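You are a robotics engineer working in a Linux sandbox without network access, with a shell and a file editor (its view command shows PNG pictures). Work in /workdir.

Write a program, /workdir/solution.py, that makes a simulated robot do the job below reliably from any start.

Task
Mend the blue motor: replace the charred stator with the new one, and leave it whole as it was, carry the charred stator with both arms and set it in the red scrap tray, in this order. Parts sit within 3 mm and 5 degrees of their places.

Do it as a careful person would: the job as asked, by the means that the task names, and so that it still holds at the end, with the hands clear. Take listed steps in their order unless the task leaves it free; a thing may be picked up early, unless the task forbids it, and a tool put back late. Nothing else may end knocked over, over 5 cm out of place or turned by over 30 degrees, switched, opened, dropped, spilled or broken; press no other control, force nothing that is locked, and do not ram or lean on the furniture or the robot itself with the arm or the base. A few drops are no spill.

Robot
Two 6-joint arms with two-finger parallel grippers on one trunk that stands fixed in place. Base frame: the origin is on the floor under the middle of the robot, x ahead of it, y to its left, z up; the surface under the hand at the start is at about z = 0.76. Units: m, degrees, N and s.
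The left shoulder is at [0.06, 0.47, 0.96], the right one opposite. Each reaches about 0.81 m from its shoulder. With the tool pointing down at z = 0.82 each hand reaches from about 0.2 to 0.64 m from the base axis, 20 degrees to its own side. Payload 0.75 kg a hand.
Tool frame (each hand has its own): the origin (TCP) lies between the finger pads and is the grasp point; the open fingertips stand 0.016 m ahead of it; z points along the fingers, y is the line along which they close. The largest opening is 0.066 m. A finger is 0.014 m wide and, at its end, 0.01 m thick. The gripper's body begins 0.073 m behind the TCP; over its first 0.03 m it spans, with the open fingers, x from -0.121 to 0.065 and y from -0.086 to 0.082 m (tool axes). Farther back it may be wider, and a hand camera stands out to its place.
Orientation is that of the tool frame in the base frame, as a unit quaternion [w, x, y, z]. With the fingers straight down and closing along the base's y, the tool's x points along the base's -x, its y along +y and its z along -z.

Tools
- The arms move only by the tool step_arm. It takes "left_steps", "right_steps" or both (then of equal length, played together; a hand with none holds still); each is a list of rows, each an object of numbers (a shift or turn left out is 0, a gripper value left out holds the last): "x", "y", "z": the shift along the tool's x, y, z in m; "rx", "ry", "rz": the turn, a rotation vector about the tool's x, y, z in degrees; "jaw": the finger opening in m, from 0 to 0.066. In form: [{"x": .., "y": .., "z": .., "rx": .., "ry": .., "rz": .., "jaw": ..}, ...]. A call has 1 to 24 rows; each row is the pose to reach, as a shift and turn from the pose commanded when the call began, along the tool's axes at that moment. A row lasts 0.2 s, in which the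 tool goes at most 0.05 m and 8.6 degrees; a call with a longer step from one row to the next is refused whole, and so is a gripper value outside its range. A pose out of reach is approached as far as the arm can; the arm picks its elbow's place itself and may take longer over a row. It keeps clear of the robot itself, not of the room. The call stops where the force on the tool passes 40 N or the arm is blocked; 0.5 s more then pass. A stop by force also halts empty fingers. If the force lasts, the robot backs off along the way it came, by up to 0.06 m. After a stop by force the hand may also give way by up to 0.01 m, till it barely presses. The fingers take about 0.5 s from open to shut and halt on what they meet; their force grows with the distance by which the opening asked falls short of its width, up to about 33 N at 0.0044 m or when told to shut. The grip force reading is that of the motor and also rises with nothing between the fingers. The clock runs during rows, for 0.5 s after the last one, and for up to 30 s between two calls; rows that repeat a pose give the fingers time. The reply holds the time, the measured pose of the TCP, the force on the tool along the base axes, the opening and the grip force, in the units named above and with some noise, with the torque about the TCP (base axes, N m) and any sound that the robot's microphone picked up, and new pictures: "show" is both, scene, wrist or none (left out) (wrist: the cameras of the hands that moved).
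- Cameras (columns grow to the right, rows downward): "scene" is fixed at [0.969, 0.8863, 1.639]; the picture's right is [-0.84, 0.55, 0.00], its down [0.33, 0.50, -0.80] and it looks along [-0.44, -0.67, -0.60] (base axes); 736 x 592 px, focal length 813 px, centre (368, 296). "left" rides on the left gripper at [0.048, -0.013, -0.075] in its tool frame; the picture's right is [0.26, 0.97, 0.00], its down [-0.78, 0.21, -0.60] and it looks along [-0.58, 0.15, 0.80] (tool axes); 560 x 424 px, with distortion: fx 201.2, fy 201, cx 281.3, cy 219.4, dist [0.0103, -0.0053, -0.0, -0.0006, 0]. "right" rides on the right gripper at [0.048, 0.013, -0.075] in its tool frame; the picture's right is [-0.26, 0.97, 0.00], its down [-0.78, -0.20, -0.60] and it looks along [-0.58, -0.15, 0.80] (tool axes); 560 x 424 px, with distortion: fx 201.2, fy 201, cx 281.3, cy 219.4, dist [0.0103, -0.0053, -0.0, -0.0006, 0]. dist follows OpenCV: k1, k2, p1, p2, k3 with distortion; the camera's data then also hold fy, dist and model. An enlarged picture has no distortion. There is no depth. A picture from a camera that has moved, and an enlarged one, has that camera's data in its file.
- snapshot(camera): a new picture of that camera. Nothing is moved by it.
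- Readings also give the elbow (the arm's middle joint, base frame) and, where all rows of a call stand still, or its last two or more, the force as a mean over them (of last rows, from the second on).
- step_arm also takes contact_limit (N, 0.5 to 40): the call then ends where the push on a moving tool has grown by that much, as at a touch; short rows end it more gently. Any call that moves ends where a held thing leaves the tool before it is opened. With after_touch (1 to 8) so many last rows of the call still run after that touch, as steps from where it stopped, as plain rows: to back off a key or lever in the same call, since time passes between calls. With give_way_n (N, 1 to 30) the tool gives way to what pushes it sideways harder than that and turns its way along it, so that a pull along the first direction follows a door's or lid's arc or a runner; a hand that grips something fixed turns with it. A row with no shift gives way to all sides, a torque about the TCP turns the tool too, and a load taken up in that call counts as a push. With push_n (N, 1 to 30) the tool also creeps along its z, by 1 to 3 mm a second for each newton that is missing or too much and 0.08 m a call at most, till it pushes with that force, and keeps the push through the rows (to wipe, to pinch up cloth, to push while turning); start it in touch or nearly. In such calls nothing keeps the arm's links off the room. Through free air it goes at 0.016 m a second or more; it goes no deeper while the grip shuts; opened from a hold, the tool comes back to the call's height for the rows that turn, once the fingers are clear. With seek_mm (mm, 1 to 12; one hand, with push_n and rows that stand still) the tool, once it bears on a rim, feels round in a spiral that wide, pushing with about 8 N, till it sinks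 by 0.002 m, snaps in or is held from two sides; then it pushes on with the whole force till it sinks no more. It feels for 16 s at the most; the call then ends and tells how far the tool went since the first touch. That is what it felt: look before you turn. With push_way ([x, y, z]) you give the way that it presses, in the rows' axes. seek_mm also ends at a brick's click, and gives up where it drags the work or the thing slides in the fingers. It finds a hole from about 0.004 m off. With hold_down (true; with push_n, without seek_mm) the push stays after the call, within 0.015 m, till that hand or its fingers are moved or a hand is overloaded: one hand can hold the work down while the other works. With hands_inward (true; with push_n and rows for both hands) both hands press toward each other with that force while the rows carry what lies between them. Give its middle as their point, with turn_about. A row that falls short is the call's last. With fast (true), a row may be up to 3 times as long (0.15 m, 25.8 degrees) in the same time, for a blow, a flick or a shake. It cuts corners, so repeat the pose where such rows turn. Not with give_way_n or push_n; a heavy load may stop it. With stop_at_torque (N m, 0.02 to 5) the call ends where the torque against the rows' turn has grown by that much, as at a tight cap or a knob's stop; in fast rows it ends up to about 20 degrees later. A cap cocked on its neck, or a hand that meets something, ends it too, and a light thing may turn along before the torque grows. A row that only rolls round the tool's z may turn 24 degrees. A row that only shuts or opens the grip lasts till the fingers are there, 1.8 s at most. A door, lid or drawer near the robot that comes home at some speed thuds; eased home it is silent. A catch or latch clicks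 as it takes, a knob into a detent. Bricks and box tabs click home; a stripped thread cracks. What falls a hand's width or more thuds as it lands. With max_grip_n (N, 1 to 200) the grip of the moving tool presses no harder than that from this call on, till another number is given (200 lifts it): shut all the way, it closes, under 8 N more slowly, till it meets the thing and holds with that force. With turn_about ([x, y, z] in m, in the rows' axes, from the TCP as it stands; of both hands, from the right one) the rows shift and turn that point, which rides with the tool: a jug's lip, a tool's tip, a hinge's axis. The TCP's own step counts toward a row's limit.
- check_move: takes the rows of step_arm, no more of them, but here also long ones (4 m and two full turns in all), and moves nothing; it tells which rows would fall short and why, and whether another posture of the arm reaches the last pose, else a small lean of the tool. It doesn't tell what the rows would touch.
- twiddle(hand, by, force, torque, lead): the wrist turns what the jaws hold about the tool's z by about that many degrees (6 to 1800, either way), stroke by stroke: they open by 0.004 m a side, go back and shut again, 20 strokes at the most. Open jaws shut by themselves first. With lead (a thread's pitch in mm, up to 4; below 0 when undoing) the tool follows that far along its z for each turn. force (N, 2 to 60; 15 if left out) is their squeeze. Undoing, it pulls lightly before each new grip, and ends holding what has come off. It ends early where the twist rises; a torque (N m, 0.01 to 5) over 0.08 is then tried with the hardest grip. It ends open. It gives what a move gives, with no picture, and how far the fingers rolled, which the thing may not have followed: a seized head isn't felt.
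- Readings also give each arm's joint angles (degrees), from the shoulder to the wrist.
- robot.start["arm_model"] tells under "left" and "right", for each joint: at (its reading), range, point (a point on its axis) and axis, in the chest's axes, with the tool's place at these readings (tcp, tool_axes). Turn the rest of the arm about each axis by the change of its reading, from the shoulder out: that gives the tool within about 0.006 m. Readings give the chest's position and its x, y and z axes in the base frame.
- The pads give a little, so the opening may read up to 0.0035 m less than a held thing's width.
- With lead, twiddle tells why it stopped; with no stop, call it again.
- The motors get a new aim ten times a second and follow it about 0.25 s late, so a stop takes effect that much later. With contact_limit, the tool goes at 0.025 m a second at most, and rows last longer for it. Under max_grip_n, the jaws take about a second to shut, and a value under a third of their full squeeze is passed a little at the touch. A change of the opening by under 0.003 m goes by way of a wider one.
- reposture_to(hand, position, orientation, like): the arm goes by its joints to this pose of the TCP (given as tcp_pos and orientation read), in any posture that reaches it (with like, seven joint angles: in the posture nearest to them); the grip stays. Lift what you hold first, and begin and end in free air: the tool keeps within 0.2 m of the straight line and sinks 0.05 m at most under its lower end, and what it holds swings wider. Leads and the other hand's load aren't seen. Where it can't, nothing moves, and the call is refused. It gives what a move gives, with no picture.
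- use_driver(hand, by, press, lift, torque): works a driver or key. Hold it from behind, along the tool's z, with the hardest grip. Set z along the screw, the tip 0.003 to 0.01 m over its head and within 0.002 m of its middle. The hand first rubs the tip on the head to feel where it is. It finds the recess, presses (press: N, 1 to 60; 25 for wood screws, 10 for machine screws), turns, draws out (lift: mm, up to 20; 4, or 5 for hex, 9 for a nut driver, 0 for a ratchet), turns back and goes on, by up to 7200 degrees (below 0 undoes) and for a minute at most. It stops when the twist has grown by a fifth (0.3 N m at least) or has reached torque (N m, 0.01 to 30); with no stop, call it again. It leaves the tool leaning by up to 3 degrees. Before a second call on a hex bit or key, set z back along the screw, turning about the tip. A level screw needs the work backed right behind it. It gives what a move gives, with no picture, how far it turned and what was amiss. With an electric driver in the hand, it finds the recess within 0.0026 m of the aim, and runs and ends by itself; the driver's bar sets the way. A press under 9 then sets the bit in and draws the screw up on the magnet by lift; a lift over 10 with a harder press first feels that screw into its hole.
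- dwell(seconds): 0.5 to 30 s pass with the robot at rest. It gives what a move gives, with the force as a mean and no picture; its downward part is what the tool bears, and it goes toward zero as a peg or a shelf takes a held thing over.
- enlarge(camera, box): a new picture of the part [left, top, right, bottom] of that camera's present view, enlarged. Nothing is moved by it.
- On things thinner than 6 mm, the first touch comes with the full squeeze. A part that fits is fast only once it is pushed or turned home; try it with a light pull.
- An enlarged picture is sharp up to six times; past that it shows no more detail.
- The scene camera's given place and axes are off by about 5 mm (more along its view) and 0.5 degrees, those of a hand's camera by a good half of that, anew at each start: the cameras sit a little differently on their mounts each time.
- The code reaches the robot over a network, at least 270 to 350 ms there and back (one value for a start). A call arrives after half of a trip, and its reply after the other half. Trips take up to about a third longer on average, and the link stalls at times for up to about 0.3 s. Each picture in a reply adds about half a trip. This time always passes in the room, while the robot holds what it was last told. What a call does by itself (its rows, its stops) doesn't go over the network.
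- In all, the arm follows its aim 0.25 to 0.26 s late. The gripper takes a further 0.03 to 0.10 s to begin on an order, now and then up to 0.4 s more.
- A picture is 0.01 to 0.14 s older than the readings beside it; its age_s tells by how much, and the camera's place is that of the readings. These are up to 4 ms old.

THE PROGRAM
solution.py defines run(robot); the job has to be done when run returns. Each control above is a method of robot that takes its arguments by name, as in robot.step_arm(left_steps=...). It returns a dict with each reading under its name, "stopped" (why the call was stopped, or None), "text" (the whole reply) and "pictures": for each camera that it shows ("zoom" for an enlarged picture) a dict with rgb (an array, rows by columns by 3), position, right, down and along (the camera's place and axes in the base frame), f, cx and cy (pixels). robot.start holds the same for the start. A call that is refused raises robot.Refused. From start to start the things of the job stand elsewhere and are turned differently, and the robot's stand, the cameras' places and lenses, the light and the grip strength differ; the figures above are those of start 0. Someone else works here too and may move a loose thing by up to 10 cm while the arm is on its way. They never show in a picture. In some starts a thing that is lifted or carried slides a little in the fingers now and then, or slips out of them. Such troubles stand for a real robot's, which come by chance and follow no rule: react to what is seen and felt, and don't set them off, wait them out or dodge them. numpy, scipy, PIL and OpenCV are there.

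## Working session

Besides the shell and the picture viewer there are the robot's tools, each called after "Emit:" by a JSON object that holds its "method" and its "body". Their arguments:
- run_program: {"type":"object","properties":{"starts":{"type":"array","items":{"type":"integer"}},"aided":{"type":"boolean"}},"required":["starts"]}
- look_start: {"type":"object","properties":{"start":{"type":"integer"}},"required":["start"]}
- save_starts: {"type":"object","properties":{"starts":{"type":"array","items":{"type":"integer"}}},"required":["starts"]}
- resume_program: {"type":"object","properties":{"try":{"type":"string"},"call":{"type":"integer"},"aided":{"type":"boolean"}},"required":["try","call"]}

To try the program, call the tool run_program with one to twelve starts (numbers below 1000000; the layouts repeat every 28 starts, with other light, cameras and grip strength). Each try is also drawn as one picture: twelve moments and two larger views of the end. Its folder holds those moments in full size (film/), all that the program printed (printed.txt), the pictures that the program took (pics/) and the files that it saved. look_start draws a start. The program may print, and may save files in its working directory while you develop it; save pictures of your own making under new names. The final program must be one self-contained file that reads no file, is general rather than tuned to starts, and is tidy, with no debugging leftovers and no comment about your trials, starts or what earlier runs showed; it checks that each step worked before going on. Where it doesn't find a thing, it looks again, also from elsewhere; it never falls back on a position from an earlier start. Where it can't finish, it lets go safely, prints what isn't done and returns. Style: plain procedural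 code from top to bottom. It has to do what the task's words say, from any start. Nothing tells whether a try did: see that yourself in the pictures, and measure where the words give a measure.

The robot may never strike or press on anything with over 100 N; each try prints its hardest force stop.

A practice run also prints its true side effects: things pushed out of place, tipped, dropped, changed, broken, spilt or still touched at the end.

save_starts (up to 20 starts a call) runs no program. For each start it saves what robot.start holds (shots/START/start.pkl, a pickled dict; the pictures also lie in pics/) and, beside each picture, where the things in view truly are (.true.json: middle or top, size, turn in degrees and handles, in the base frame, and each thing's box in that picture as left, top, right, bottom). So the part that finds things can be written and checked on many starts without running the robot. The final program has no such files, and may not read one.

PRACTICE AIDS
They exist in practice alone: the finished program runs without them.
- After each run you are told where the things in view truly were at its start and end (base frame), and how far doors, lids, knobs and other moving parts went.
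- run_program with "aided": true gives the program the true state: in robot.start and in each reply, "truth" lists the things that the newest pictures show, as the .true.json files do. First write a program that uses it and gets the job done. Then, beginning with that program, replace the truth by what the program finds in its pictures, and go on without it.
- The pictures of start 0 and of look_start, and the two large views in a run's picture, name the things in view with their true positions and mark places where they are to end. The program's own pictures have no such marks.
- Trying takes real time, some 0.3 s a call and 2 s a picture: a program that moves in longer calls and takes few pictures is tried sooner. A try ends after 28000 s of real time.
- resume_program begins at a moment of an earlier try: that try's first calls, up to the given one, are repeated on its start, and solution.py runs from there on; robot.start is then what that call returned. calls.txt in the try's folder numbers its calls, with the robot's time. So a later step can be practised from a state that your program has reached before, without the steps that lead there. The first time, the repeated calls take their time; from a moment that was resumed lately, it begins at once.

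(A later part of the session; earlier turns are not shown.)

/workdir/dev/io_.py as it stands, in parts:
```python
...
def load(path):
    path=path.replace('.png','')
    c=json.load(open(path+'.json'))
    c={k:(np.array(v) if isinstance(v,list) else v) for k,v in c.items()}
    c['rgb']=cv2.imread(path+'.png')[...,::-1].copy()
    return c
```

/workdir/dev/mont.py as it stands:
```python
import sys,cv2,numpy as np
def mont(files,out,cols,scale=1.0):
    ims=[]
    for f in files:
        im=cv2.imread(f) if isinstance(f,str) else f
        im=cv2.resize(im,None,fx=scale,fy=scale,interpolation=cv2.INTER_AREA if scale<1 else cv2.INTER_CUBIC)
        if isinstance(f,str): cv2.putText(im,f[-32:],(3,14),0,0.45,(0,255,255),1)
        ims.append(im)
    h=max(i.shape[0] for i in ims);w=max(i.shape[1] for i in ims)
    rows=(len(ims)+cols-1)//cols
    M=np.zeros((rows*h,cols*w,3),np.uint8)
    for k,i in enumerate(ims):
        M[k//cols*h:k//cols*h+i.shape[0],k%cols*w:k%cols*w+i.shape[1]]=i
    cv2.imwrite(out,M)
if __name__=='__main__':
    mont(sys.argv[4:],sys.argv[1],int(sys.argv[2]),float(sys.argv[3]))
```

```bash
cd /workdir; cat dev/res.py; cat runs/020_start7/printed.txt | cut -c1-260; python3 dev/mont.py dev/m1.png 2 1.0 runs/020_start7/v019.jpg runs/020_start7/v020.jpg runs/020_start7/v021.jpg runs/020_start7/v022.jpg
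```

```text
import sys,pickle,base64
run,n=sys.argv[1],int(sys.argv[2]);f=open(f'/workdir/runs/{run}/states.pkl','rb');S={}
while True:
    try: k,b=pickle.load(f);S[k]=b
    except EOFError: break
open('/workdir/solution.py','a').write(f'\nRESUME=({n},{base64.b64encode(S[n])!r})\n')
up l t=159.2 p=[0.5608 0.0041 0.9151] a=[-53.7  -1.1  -0.7] F=[-3.7, 3.7, -3.2] o=0.0148 g=20 lag=[2 0 7] w=[1.0, 14.1, 1.3]
       [42.9, 41.7, 0.0, 70.2, 1.0, 14.1, 1.3] [-0.2, -0.27, 0.02]
up r t=159.2 p=[0.5502 0.0127 0.8702] a=[-75.5  -1.7  -0.7] F=[0.8, 0.4, -2.0] o=0.0144 g=20 lag=[ 1  1 11] w=[0.1, -26.0, -1.1]
       [44.6, 48.9, 0.0, 81.3, 0.1, -26.0, -1.1] [0.09, -0.27, 0.03]
     T new stator [0.557, 0.004, 0.853] y-87.0 t0 | stator rest [0.557, 0.003, 0.775] y-87.0 t0 | arred stator [0.434, 0.061, 0.832] y-60.0 t0
up l t=160.7 p=[0.5598 0.0043 0.9149] a=[-52.8  -0.9  -0.6] F=[1.2, -2.2, -5.8] o=0.0148 g=20 lag=[ 3  0 18] w=[0.9, 15.5, 1.2]
       [42.9, 41.7, 0.0, 69.6, 0.9, 15.5, 1.2] [-0.2, -0.26, -0.03]
up r t=160.7 p=[0.5493 0.0127 0.87  ] a=[-74.4  -1.8  -0.9] F=[4.0, 3.9, -6.5] o=0.0144 g=20 lag=[ 2  1 21] w=[-0.2, -24.3, -1.0]
       [44.6, 48.4, 0.0, 81.3, -0.2, -24.3, -1.0] [0.14, -0.25, -0.04]
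     T new stator [0.557, 0.004, 0.853] y-87.0 t0 | stator rest [0.557, 0.003, 0.775] y-87.0 t0 | arred stator [0.434, 0.061, 0.832] y-60.0 t0
up l t=162.1 p=[0.5585 0.0044 0.9151] a=[-51.8  -1.   -0.9] F=[2.4, -3.1, -7.7] o=0.0148 g=20 lag=[ 4  0 27] w=[1.0, 17.1, 1.5]
       [43.0, 41.7, 0.0, 69.1, 1.0, 17.1, 1.5] [-0.26, -0.23, 0.02]
up r t=162.1 p=[0.5477 0.013  0.8701] a=[-73.4  -1.8  -0.8] F=[10.6, 10.6, -12.8] o=0.0144 g=20 lag=[ 3  1 31] w=[-0.3, -22.9, -0.9]
       [44.7, 48.0, 0.0, 81.4, -0.3, -22.9, -0.9] [0.16, -0.26, -0.02]
     T new stator [0.555, 0.004, 0.853] y-87.0 t0 | stator rest [0.555, 0.003, 0.775] y-87.0 t0 | arred stator [0.434, 0.061, 0.832] y-60.0 t0
up l t=163.6 p=[0.5577 0.0047 0.9164] a=[-50.7  -1.   -1.3] F=[0.4, -1.8, -12.1] o=0.0148 g=20 lag=[ 5  0 36] w=[1.1, 18.9, 1.7]
       [43.0, 41.7, 0.0, 68.4, 1.1, 18.9, 1.7] [-0.22, -0.27, -0.01]
up r t=163.6 p=[0.5464 0.0136 0.8715] a=[-72.7  -1.8  -0.5] F=[12.3, 13.4, -15.7] o=0.0144 g=21 lag=[ 5  0 39] w=[-0.2, -21.9, -0.6]
       [44.8, 47.5, 0.0, 81.4, -0.2, -21.9, -0.6] [0.15, -0.21, 0.0]
     T new stator [0.554, 0.004, 0.855] y-87.0 t1 | stator rest [0.553, 0.004, 0.775] y-87.0 t0 | arred stator [0.434, 0.061, 0.832] y-60.0 t0
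up l t=165.1 p=[0.5569 0.0051 0.9178] a=[-49.9  -1.   -1.3] F=[0.7, -1.8, -14.3] o=0.0148 g=20 lag=[ 6 -1 45] w=[1.1, 20.5, 1.8]
       [43.0, 41.6, 0.0, 67.7, 1.1, 20.5, 1.8] [-0.24, -0.21, 0.04]
up r t=165.1 p=[0.5456 0.0136 0.8732] a=[-72.3  -1.8  -0.5] F=[15.8, 17.0, -18.6] o=0.0144 g=20 lag=[ 5  0 48] w=[-0.5, -21.0, -0.3]
       [44.8, 47.1, 0.0, 81.5, -0.5, -21.0, -0.3] [0.18, -0.18, -0.09]
     T new stator [0.553, 0.004, 0.856] y-87.0 t1 | stator rest [0.552, 0.003, 0.775] y-87.0 t0 | arred stator [0.434, 0.061, 0.832] y-60.0 t0
up l t=166.5 p=[0.5558 0.005  0.9187] a=[-49.2  -1.   -1.5] F=[6.4, -6.6, -16.0] o=0.0149 g=20 lag=[ 7  0 54] w=[1.0, 21.6, 2.0]
       [43.1, 41.6, 0.0, 67.2, 1.0, 21.6, 2.0] [-0.3, -0.17, 0.04]
up r t=166.5 p=[0.5447 0.0135 0.874 ] a=[-71.4  -1.9  -0.7] F=[15.7, 15.5, -20.1] o=0.0144 g=20 lag=[ 6  0 57] w=[-0.5, -19.8, -0.6]
       [44.9, 46.7, 0.0, 81.5, -0.5, -19.8, -0.6] [0.18, -0.25, -0.05]
     T new stator [0.552, 0.004, 0.857] y-87.0 t1 | stator rest [0.551, 0.003, 0.775] y-88.0 t0 | arred stator [0.434, 0.061, 0.832] y-60.0 t0
up l t=168.0 p=[0.5544 0.0053 0.9198] a=[-48.2  -0.9  -1.5] F=[6.3, -6.8, -19.2] o=0.0148 g=20 lag=[ 8 -1 63] w=[1.0, 23.4, 2.0]
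       [43.1, 41.5, 0.0, 66.5, 1.0, 23.4, 2.0] [-0.29, -0.15, 0.04]
up r t=168.0 p=[0.5437 0.0136 0.875 ] a=[-70.6  -1.8  -0.9] F=[16.1, 16.6, -20.9] o=0.0144 g=20 lag=[ 7  0 66] w=[-0.4, -18.7, -0.9]
       [45.0, 46.3, 0.0, 81.4, -0.4, -18.7, -0.9] [0.12, -0.25, -0.01]
     T new stator [0.551, 0.004, 0.858] y-87.0 t1 | stator rest [0.551, 0.003, 0.775] y-89.0 t0 | arred stator [0.434, 0.061, 0.832] y-60.0 t0
   V 19 t=168.0 up 
   V 20 t=168.0 up 
   V 21 t=168.0 left 
   V 22 t=168.0 right 
stopped in row 1 (left hand): the force on the tool changed by as much as was asked; the commanded pose now lies on the row's line, as far along as the tool got
stopped in row 1 (right hand): the force on the tool changed by as much as was asked; the commanded pose now lies on the row's line, as far along as the tool got
```

View /workdir/dev/m1.png

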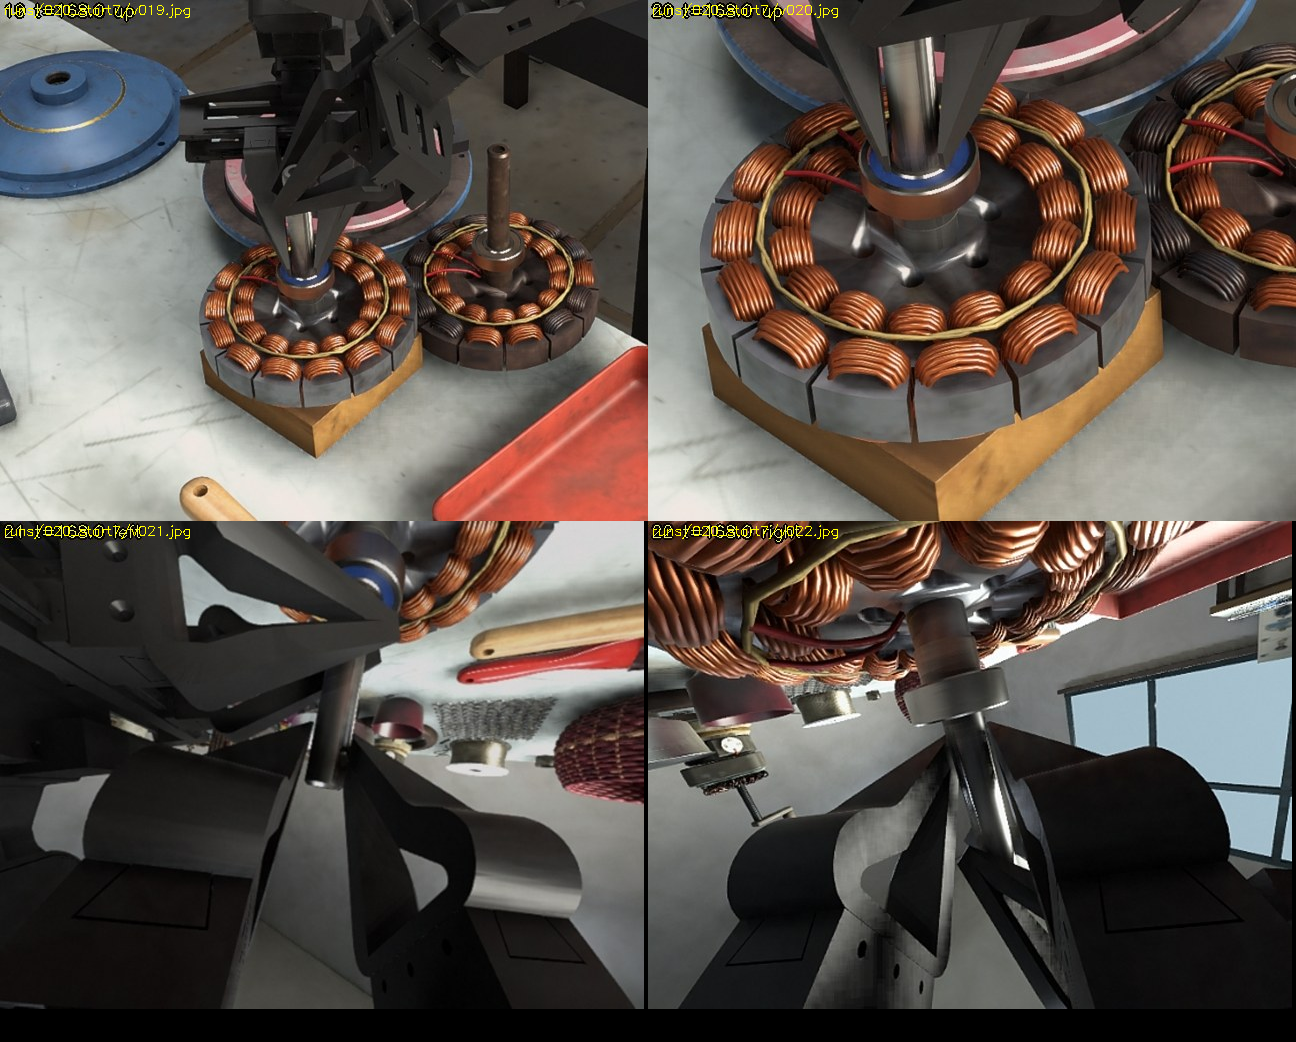

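```bash
cd /workdir; sed -n '/== carry1/,$p' runs/019_start7/printed.txt | cut -c1-200 | head -120; python3 - <<'E'
import pickle
s=pickle.load(open('/workdir/shots/7/start.pkl','rb'))
import pprint
pprint.pprint(s['arm_model']['right'],width=200)
print([k for k in s])
E
```

```text
== carry1 call 45 t=86.4
{'right': (0.133, 42), 'left': (0.087, 76)}
   V 8 t=95.4 right 0.70 0.63 [ 0.4121 -0.1053  0.7649] lean [-1.   1.2]
   V 9 t=95.4 left 0.71 0.78 [ 0.4234 -0.1067  0.7634] lean [0.3 0.1]
   V 10 t=98.8 right 0.67 0.57 [ 0.4107 -0.1022  0.7636] lean [ 1.4 -0.9]
   V 11 t=98.8 left 0.70 0.74 [ 0.4247 -0.1094  0.764 ] lean [-0.3  0.7]
at shaft r t=103.2 p=[ 0.416  -0.1026  0.898 ] a=[-42.   -1.7  -1.5] F=[-5.2, -5.6, 0.6] o=0.0398 g=0 lag=[3 0 0] w=[1.0, 8.2, -2.7]
[ 0.4151 -0.1033  0.8982]
at shaft l t=103.2 p=[ 0.4247 -0.1087  0.8521] a=[-75.9  -1.4  -0.5] F=[-3.9, 6.2, 3.8] o=0.0397 g=0 lag=[ 1  0 -2] w=[-0.1, -29.5, 2.3]
[ 0.4244 -0.1085  0.8526]
== gripped call 56 t=104.5
  glide l t=107.1 p=[ 0.4174 -0.1117  0.861 ] a=[-74.   -1.2   0.5] F=[4.4, -11.5, -11.3] o=0.0145 g=20 lag=[ 8  3 24] w=[-0.6, -26.1, 1.7]
  glide r t=107.1 p=[ 0.4102 -0.105   0.9069] a=[-39.   -1.9  -1.7] F=[1.9, 2.9, -13.4] o=0.0146 g=19 lag=[ 9  3 26] w=[0.8, 14.2, -2.7]
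     T arred stator [0.412, -0.111, 0.846] y-71.0 t1
  glide l t=110.5 p=[ 0.4262 -0.1079  0.9024] a=[-75.3  -1.2  -0. ] F=[5.8, -8.5, -10.7] o=0.0145 g=20 lag=[ 6  2 29] w=[-0.7, -23.3, 2.3]
  glide r t=110.5 p=[ 0.4187 -0.101   0.9525] a=[-41.6  -1.9  -2.4] F=[0.7, 3.1, -12.9] o=0.0146 g=20 lag=[ 7  1 27] w=[0.6, 18.6, -3.2]
     T arred stator [0.422, -0.107, 0.887] y-71.0 t0
== lifted call 58 t=110.5
  glide l t=124.5 p=[0.4382 0.0597 0.9133] a=[-76.7  -1.2  -1. ] F=[4.3, -6.7, -12.0] o=0.0145 g=20 lag=[ 3  2 18] w=[-0.4, -41.8, 3.0]
  glide r t=124.5 p=[0.4303 0.0661 0.9674] a=[-43.7  -1.7  -2.3] F=[-7.9, -9.6, -6.9] o=0.0145 g=20 lag=[ 4  2 12] w=[0.2, 32.5, -2.7]
     T arred stator [0.433, 0.059, 0.897] y-60.0 t1
== over call 61 t=124.5
   V 12 t=124.5 empty 
  glide l t=127.1 p=[0.4359 0.0623 0.9111] a=[-76.6  -1.2  -0.9] F=[0.8, -1.9, -5.3] o=0.0145 g=20 lag=[2 0 9] w=[-0.3, -42.3, 2.8]
  glide r t=127.1 p=[0.428  0.0683 0.9652] a=[-43.6  -1.6  -1.7] F=[-4.3, -4.8, -0.7] o=0.0145 g=20 lag=[4 0 2] w=[0.0, 32.5, -1.9]
     T arred stator [0.431, 0.062, 0.895] y-60.0 t1
  glide l t=129.0 p=[0.4344 0.0621 0.8992] a=[-76.1  -1.5  -0.4] F=[0.4, 0.7, -3.8] o=0.0145 g=20 lag=[ 3 -1  9] w=[0.2, -43.4, 1.9]
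  glide r t=129.0 p=[0.4269 0.0675 0.9533] a=[-42.   -1.7  -1.5] F=[-5.3, -7.3, -2.4] o=0.0145 g=20 lag=[4 0 2] w=[0.1, 33.6, -1.8]
     T arred stator [0.43, 0.062, 0.883] y-60.0 t1
  glide l t=130.9 p=[0.4358 0.0625 0.8885] a=[-75.7  -1.4   0.1] F=[-2.9, 3.9, -1.8] o=0.0145 g=20 lag=[ 3 -2  7] w=[0.1, -44.4, 1.6]
  glide r t=130.9 p=[0.4279 0.0672 0.9422] a=[-42.   -1.8  -1.5] F=[0.1, 1.2, -0.6] o=0.0145 g=20 lag=[ 4 -1  1] w=[0.2, 31.8, -2.0]
     T arred stator [0.431, 0.063, 0.872] y-60.0 t1
  glide l t=132.8 p=[0.436  0.0614 0.877 ] a=[-76.   -1.3   0.1] F=[-4.5, 3.4, -1.0] o=0.0145 g=20 lag=[ 2 -2  7] w=[0.0, -46.5, 1.6]
  glide r t=132.8 p=[0.4274 0.066  0.9308] a=[-41.8  -1.7  -2. ] F=[-0.9, 0.4, -0.6] o=0.0145 g=20 lag=[ 4 -1  0] w=[0.1, 30.1, -2.2]
     T arred stator [0.431, 0.061, 0.86] y-60.0 t1
  glide l t=134.8 p=[0.4354 0.0619 0.8645] a=[-76.2  -1.2  -0.1] F=[-3.4, 2.8, -1.7] o=0.0145 g=20 lag=[ 2 -3  7] w=[-0.3, -48.6, 2.0]
  glide r t=134.8 p=[0.4271 0.0671 0.9184] a=[-42.2  -1.7  -2.1] F=[-0.7, 1.3, 0.0] o=0.0145 g=20 lag=[ 4 -2  1] w=[0.0, 27.6, -2.3]
     T arred stator [0.43, 0.061, 0.848] y-60.0 t1
  glide l t=136.7 p=[0.4351 0.0604 0.8515] a=[-76.1  -1.2  -0.3] F=[-3.0, 2.9, -1.3] o=0.0145 g=21 lag=[ 3 -2  8] w=[-0.3, -49.9, 2.2]
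  glide r t=136.7 p=[0.4266 0.0656 0.9058] a=[-41.7  -1.4  -1.8] F=[-3.5, -5.5, -1.5] o=0.0145 g=20 lag=[ 5 -1  1] w=[-0.5, 26.5, -1.6]
     T arred stator [0.43, 0.06, 0.835] y-61.0 t1
  glide l t=138.6 p=[0.4401 0.0611 0.8488] a=[-77.3  -1.3  -0.7] F=[-5.4, 7.0, 4.7] o=0.0145 g=20 lag=[-2 -2 -1] w=[-0.2, -51.9, 2.5]
  glide r t=138.6 p=[0.4316 0.0666 0.9029] a=[-43.   -1.6  -2.2] F=[-0.7, -1.5, 4.5] o=0.0145 g=20 lag=[ 0 -2 -8] w=[0.1, 24.4, -2.6]
     T arred stator [0.434, 0.06, 0.833] y-60.0 t1
  glide l t=140.4 p=[0.4418 0.0611 0.8489] a=[-77.7  -1.7  -1. ] F=[-5.3, 8.9, 11.5] o=0.0145 g=20 lag=[ -8  -2 -13] w=[0.4, -52.5, 2.5]
  glide r t=140.4 p=[0.4338 0.0665 0.9028] a=[-43.5  -1.6  -1.7] F=[-0.3, -3.0, 11.6] o=0.0146 g=20 lag=[ -7  -2 -20] w=[-0.1, 23.6, -1.8]
     T arred stator [0.436, 0.06, 0.833] y-60.0 t2
     T arred stator [0.433, 0.06, 0.832] y-60.0 t0 | bottom cover [0.414, -0.109, 0.778] y-71.0 t0
   V 13 t=144.5 stands 
   V 14 t=144.5 stands 
== carry2 call 74 t=144.5
{'left': (0.133, 54), 'right': (0.087, 76)}
   V 15 t=152.9 left 0.80 0.89 [0.5591 0.0076 0.7783] lean [ 0.1 -0.4]
   V 16 t=152.9 right 0.75 0.52 [0.5457 0.0134 0.7816] lean [0.2 0.3]
   V 17 t=156.2 left 0.72 0.82 [0.5592 0.0062 0.779 ] lean [-0.  0.]
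   V 18 t=156.2 right 0.82 0.66 [0.5481 0.0122 0.7816] lean [0.3 0.4]
at shaft l t=160.3 p=[0.561  0.0043 0.914 ] a=[-54.   -1.4  -1. ] F=[-7.5, 7.3, 0.6] o=0.0399 g=0 lag=[ 2  0 -2] w=[-0.5, 13.3, 3.0]
[0.56   0.0054 0.9136]
at shaft r t=160.3 p=[0.5488 0.0141 0.87  ] a=[-75.9  -2.   -0.6] F=[-7.4, -6.9, 2.9] o=0.0397 g=0 lag=[ 2 -1  1] w=[-0.8, -26.4, -0.3]
[0.5489 0.0132 0.8707]
== gripped call 85 t=161.6
  glide l t=164.2 p=[0.5576 0.0044 0.914 ] a=[-51.1  -1.2  -1.3] F=[2.2, -3.5, -10.6] o=0.0147 g=20 lag=[ 5  0 33] w=[0.4, 17.9, 2.4]
  glide r t=164.2 p=[0.5468 0.0133 0.8705] a=[-73.1  -1.8  -0.5] F=[11.1, 12.2, -13.9] o=0.0143 g=20 lag=[ 4  0 35] w=[-0.1, -22.7, -0.8]
     T new stator [0.554, 0.004, 0.854] y-87.0 t1
  glide l t=167.4 p=[0.5579 0.0038 0.9206] a=[-50.2  -1.1  -0.7] F=[5.2, -6.1, -20.3] o=0.0147 g=20 lag=[ 8  0 68] w=[0.7, 20.7, 1.5]
  glide r t=167.4 p=[0.5471 0.013  0.8766] a=[-72.8  -1.7  -0.5] F=[15.7, 15.9, -21.7] o=0.0143 g=20 lag=[ 7  0 70] w=[-0.1, -21.4, -0.7]
     T new stator [0.554, 0.004, 0.86] y-87.0 t1
   STOP 169.5 stopped in row 6 (right hand): the force on the tool passed its limit at 40 N (the readings are from after the stop); the commanded pose is now the me
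  glide l t=169.5 p=[0.5588 0.0043 0.9215] a=[-50.4  -0.9  -1. ] F=[-2.2, 2.0, -2.8] o=0.0147 g=20 lag=[0 0 0] w=[1.4, 20.7, 1.2]
  glide r t=169.5 p=[0.5477 0.0126 0.8777] a=[-72.6  -1.6  -0.6] F=[0.6, 1.5, -2.6] o=0.0143 g=20 lag=[0 0 0] w=[0.1, -21.0, -1.0]
     T new stator [0.555, 0.004, 0.861] y-86.0 t1
  glide l t=172.3 p=[0.5572 0.0025 0.9201] a=[-50.7  -1.4  -0.7] F=[10.2, -12.0, -11.7] o=0.0147 g=20 lag=[ 4  2 35] w=[-0.3, 19.6, 2.6]
  glide r t=172.3 p=[0.5469 0.0113 0.8761] a=[-72.7  -1.8  -1. ] F=[10.0, 10.6, -13.5] o=0.0143 g=20 lag=[ 3  1 35] w=[-0.2, -21.6, -1.1]
     T new stator [0.554, 0.002, 0.859] y-86.0 t0
  glide l t=175.1 p=[0.5576 0.0019 0.922 ] a=[-51.3  -1.3  -0.9] F=[18.5, -20.1, -18.8] o=0.0147 g=20 lag=[ 7  4 68] w=[0.0, 19.1, 2.4]
  glide r t=175.1 p=[0.5472 0.0114 0.8782] a=[-73.   -1.7  -1. ] F=[16.9, 16.7, -24.2] o=0.0143 g=20 lag=[ 6  3 68] w=[-0.3, -21.9, -1.0]
     T new stator [0.555, 0.002, 0.861] y-86.0 t0
== lifted call 90 t=175.1
   STOP 176.5 stopped in row 3 (left hand): the force on the tool passed its limit at 40 N (the readings are from after the stop); the commanded pose is now the mea
  glide l t=176.5 p=[0.5538 0.0018 0.9175] a=[-50.4  -1.4  -1.1] F=[-5.2, 4.8, -5.0] o=0.0148 g=20 lag=[0 0 0] w=[-0.1, 19.5, 2.6]
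  glide r t=176.5 p=[0.5436 0.0099 0.8736] a=[-72.5  -1.7  -0.9] F=[-5.4, -4.3, -2.4] o=0.0143 g=20 lag=[0 0 0] w=[0.0, -22.3, -1.3]
     T new stator [0.551, 0.001, 0.857] y-86.0 t1
   SOUND 182.2 ['heard: thud']
  glide l t=191.1 p=[ 0.4209 -0.1051  0.9138] a=[-53.8  -1.7   0.7] F=[-6.7, 8.1, -4.6] o=0.0145 g=20 lag=[-3 -4  4] w=[-2.4, 12.9, 3.2]
  glide r t=191.1 p=[ 0.4095 -0.0965  0.8714] a=[-76.7  -1.6  -1. ] F=[5.0, 7.1, -7.3] o=0.0143 g=20 lag=[-2 -4  2] w=[-0.1, -53.8, -1.2]
     T new stator [0.419, -0.105, 0.854] y-96.0 t1
  glide l t=192.4 p=[ 0.4195 -0.1073  0.9137] a=[-54.2  -1.7  -0.5] F=[-3.4, 5.1, -2.8] o=0.0145 g=20 lag=[-4 -5  4] w=[-2.5, 12.4, 4.6]
  glide r t=192.4 p=[ 0.4073 -0.0995  0.8711] a=[-75.9  -1.7  -0.6] F=[4.2, 6.4, -7.3] o=0.0143 g=20 lag=[-2 -5  3] w=[-0.1, -52.9, -0.9]
     T new stator [0.417, -0.107, 0.853] y-96.0 t1
== over call 95 t=192.4
   V 19 t=192.4 over 
   V 20 t=192.4 over 
     T new stator [0.417, -0.108, 0.853] y-96.0 t1 | bottom cover [0.148, -0.12, 0.122] y-124.0 t135 | arred stator [0.421, 0.062, 0.832] y-84.0 t0 | stator rest [0.418, -0.107, 0.775] y-120.0 t0
== end call 97 t=192.4
{'at': [50.51, 8.14, 0.0, 77.36, -0.11, 95.4, 50.28],
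 'axis': [[0.0, 0.0, 1.0], [-0.7718, 0.6359, 0.0], [0.0, 0.0, 0.0], [-0.7718, 0.6359, 0.0], [0.634, 0.7694, 0.0783], [-0.7717, 0.636, -0.002], [-0.0085, -0.0134, -0.9999]],
 'point': [[0.06, -0.47, -0.0481], [0.06, -0.47, 0.0], [0.06, -0.47, 0.0], [0.1245, -0.3917, 0.2885], [0.2513, -0.2378, 0.3042], [0.3147, -0.1609, 0.312], [0.3138, -0.1623, 0.2073]],
 'range': [[-175.0, 175.0], [-104.0, 70.0], [0.0, 0.0], [2.0, 178.0], [-175.0, 175.0], [-105.0, 126.0], [-175.0, 175.0]],
 'slides': [False, False, False, False, False, False, False],
 'tcp': [0.3131, -0.1636, 0.1123],
 'tool_axes': [[-1.0, -0.0031, 0.0078], [-0.0032, 0.9999, -0.0134], [-0.0077, -0.0134, -0.9999]]}
['stopped', 'text', 'time', 'left_tcp_pos', 'left_orientation', 'left_wrist_force', 'left_wrist_torque', 'left_opening', 'left_gripper_force', 'left_joint angles', 'left_elbow', 'right_tcp_pos', 'right_orientation', 'right_wrist_force', 'right_wrist_torque', 'right_opening', 'right_gripper_force', 'right_joint angles', 'right_elbow', 'chest position', 'chest axes', 'pictures', 'arm_model']
```

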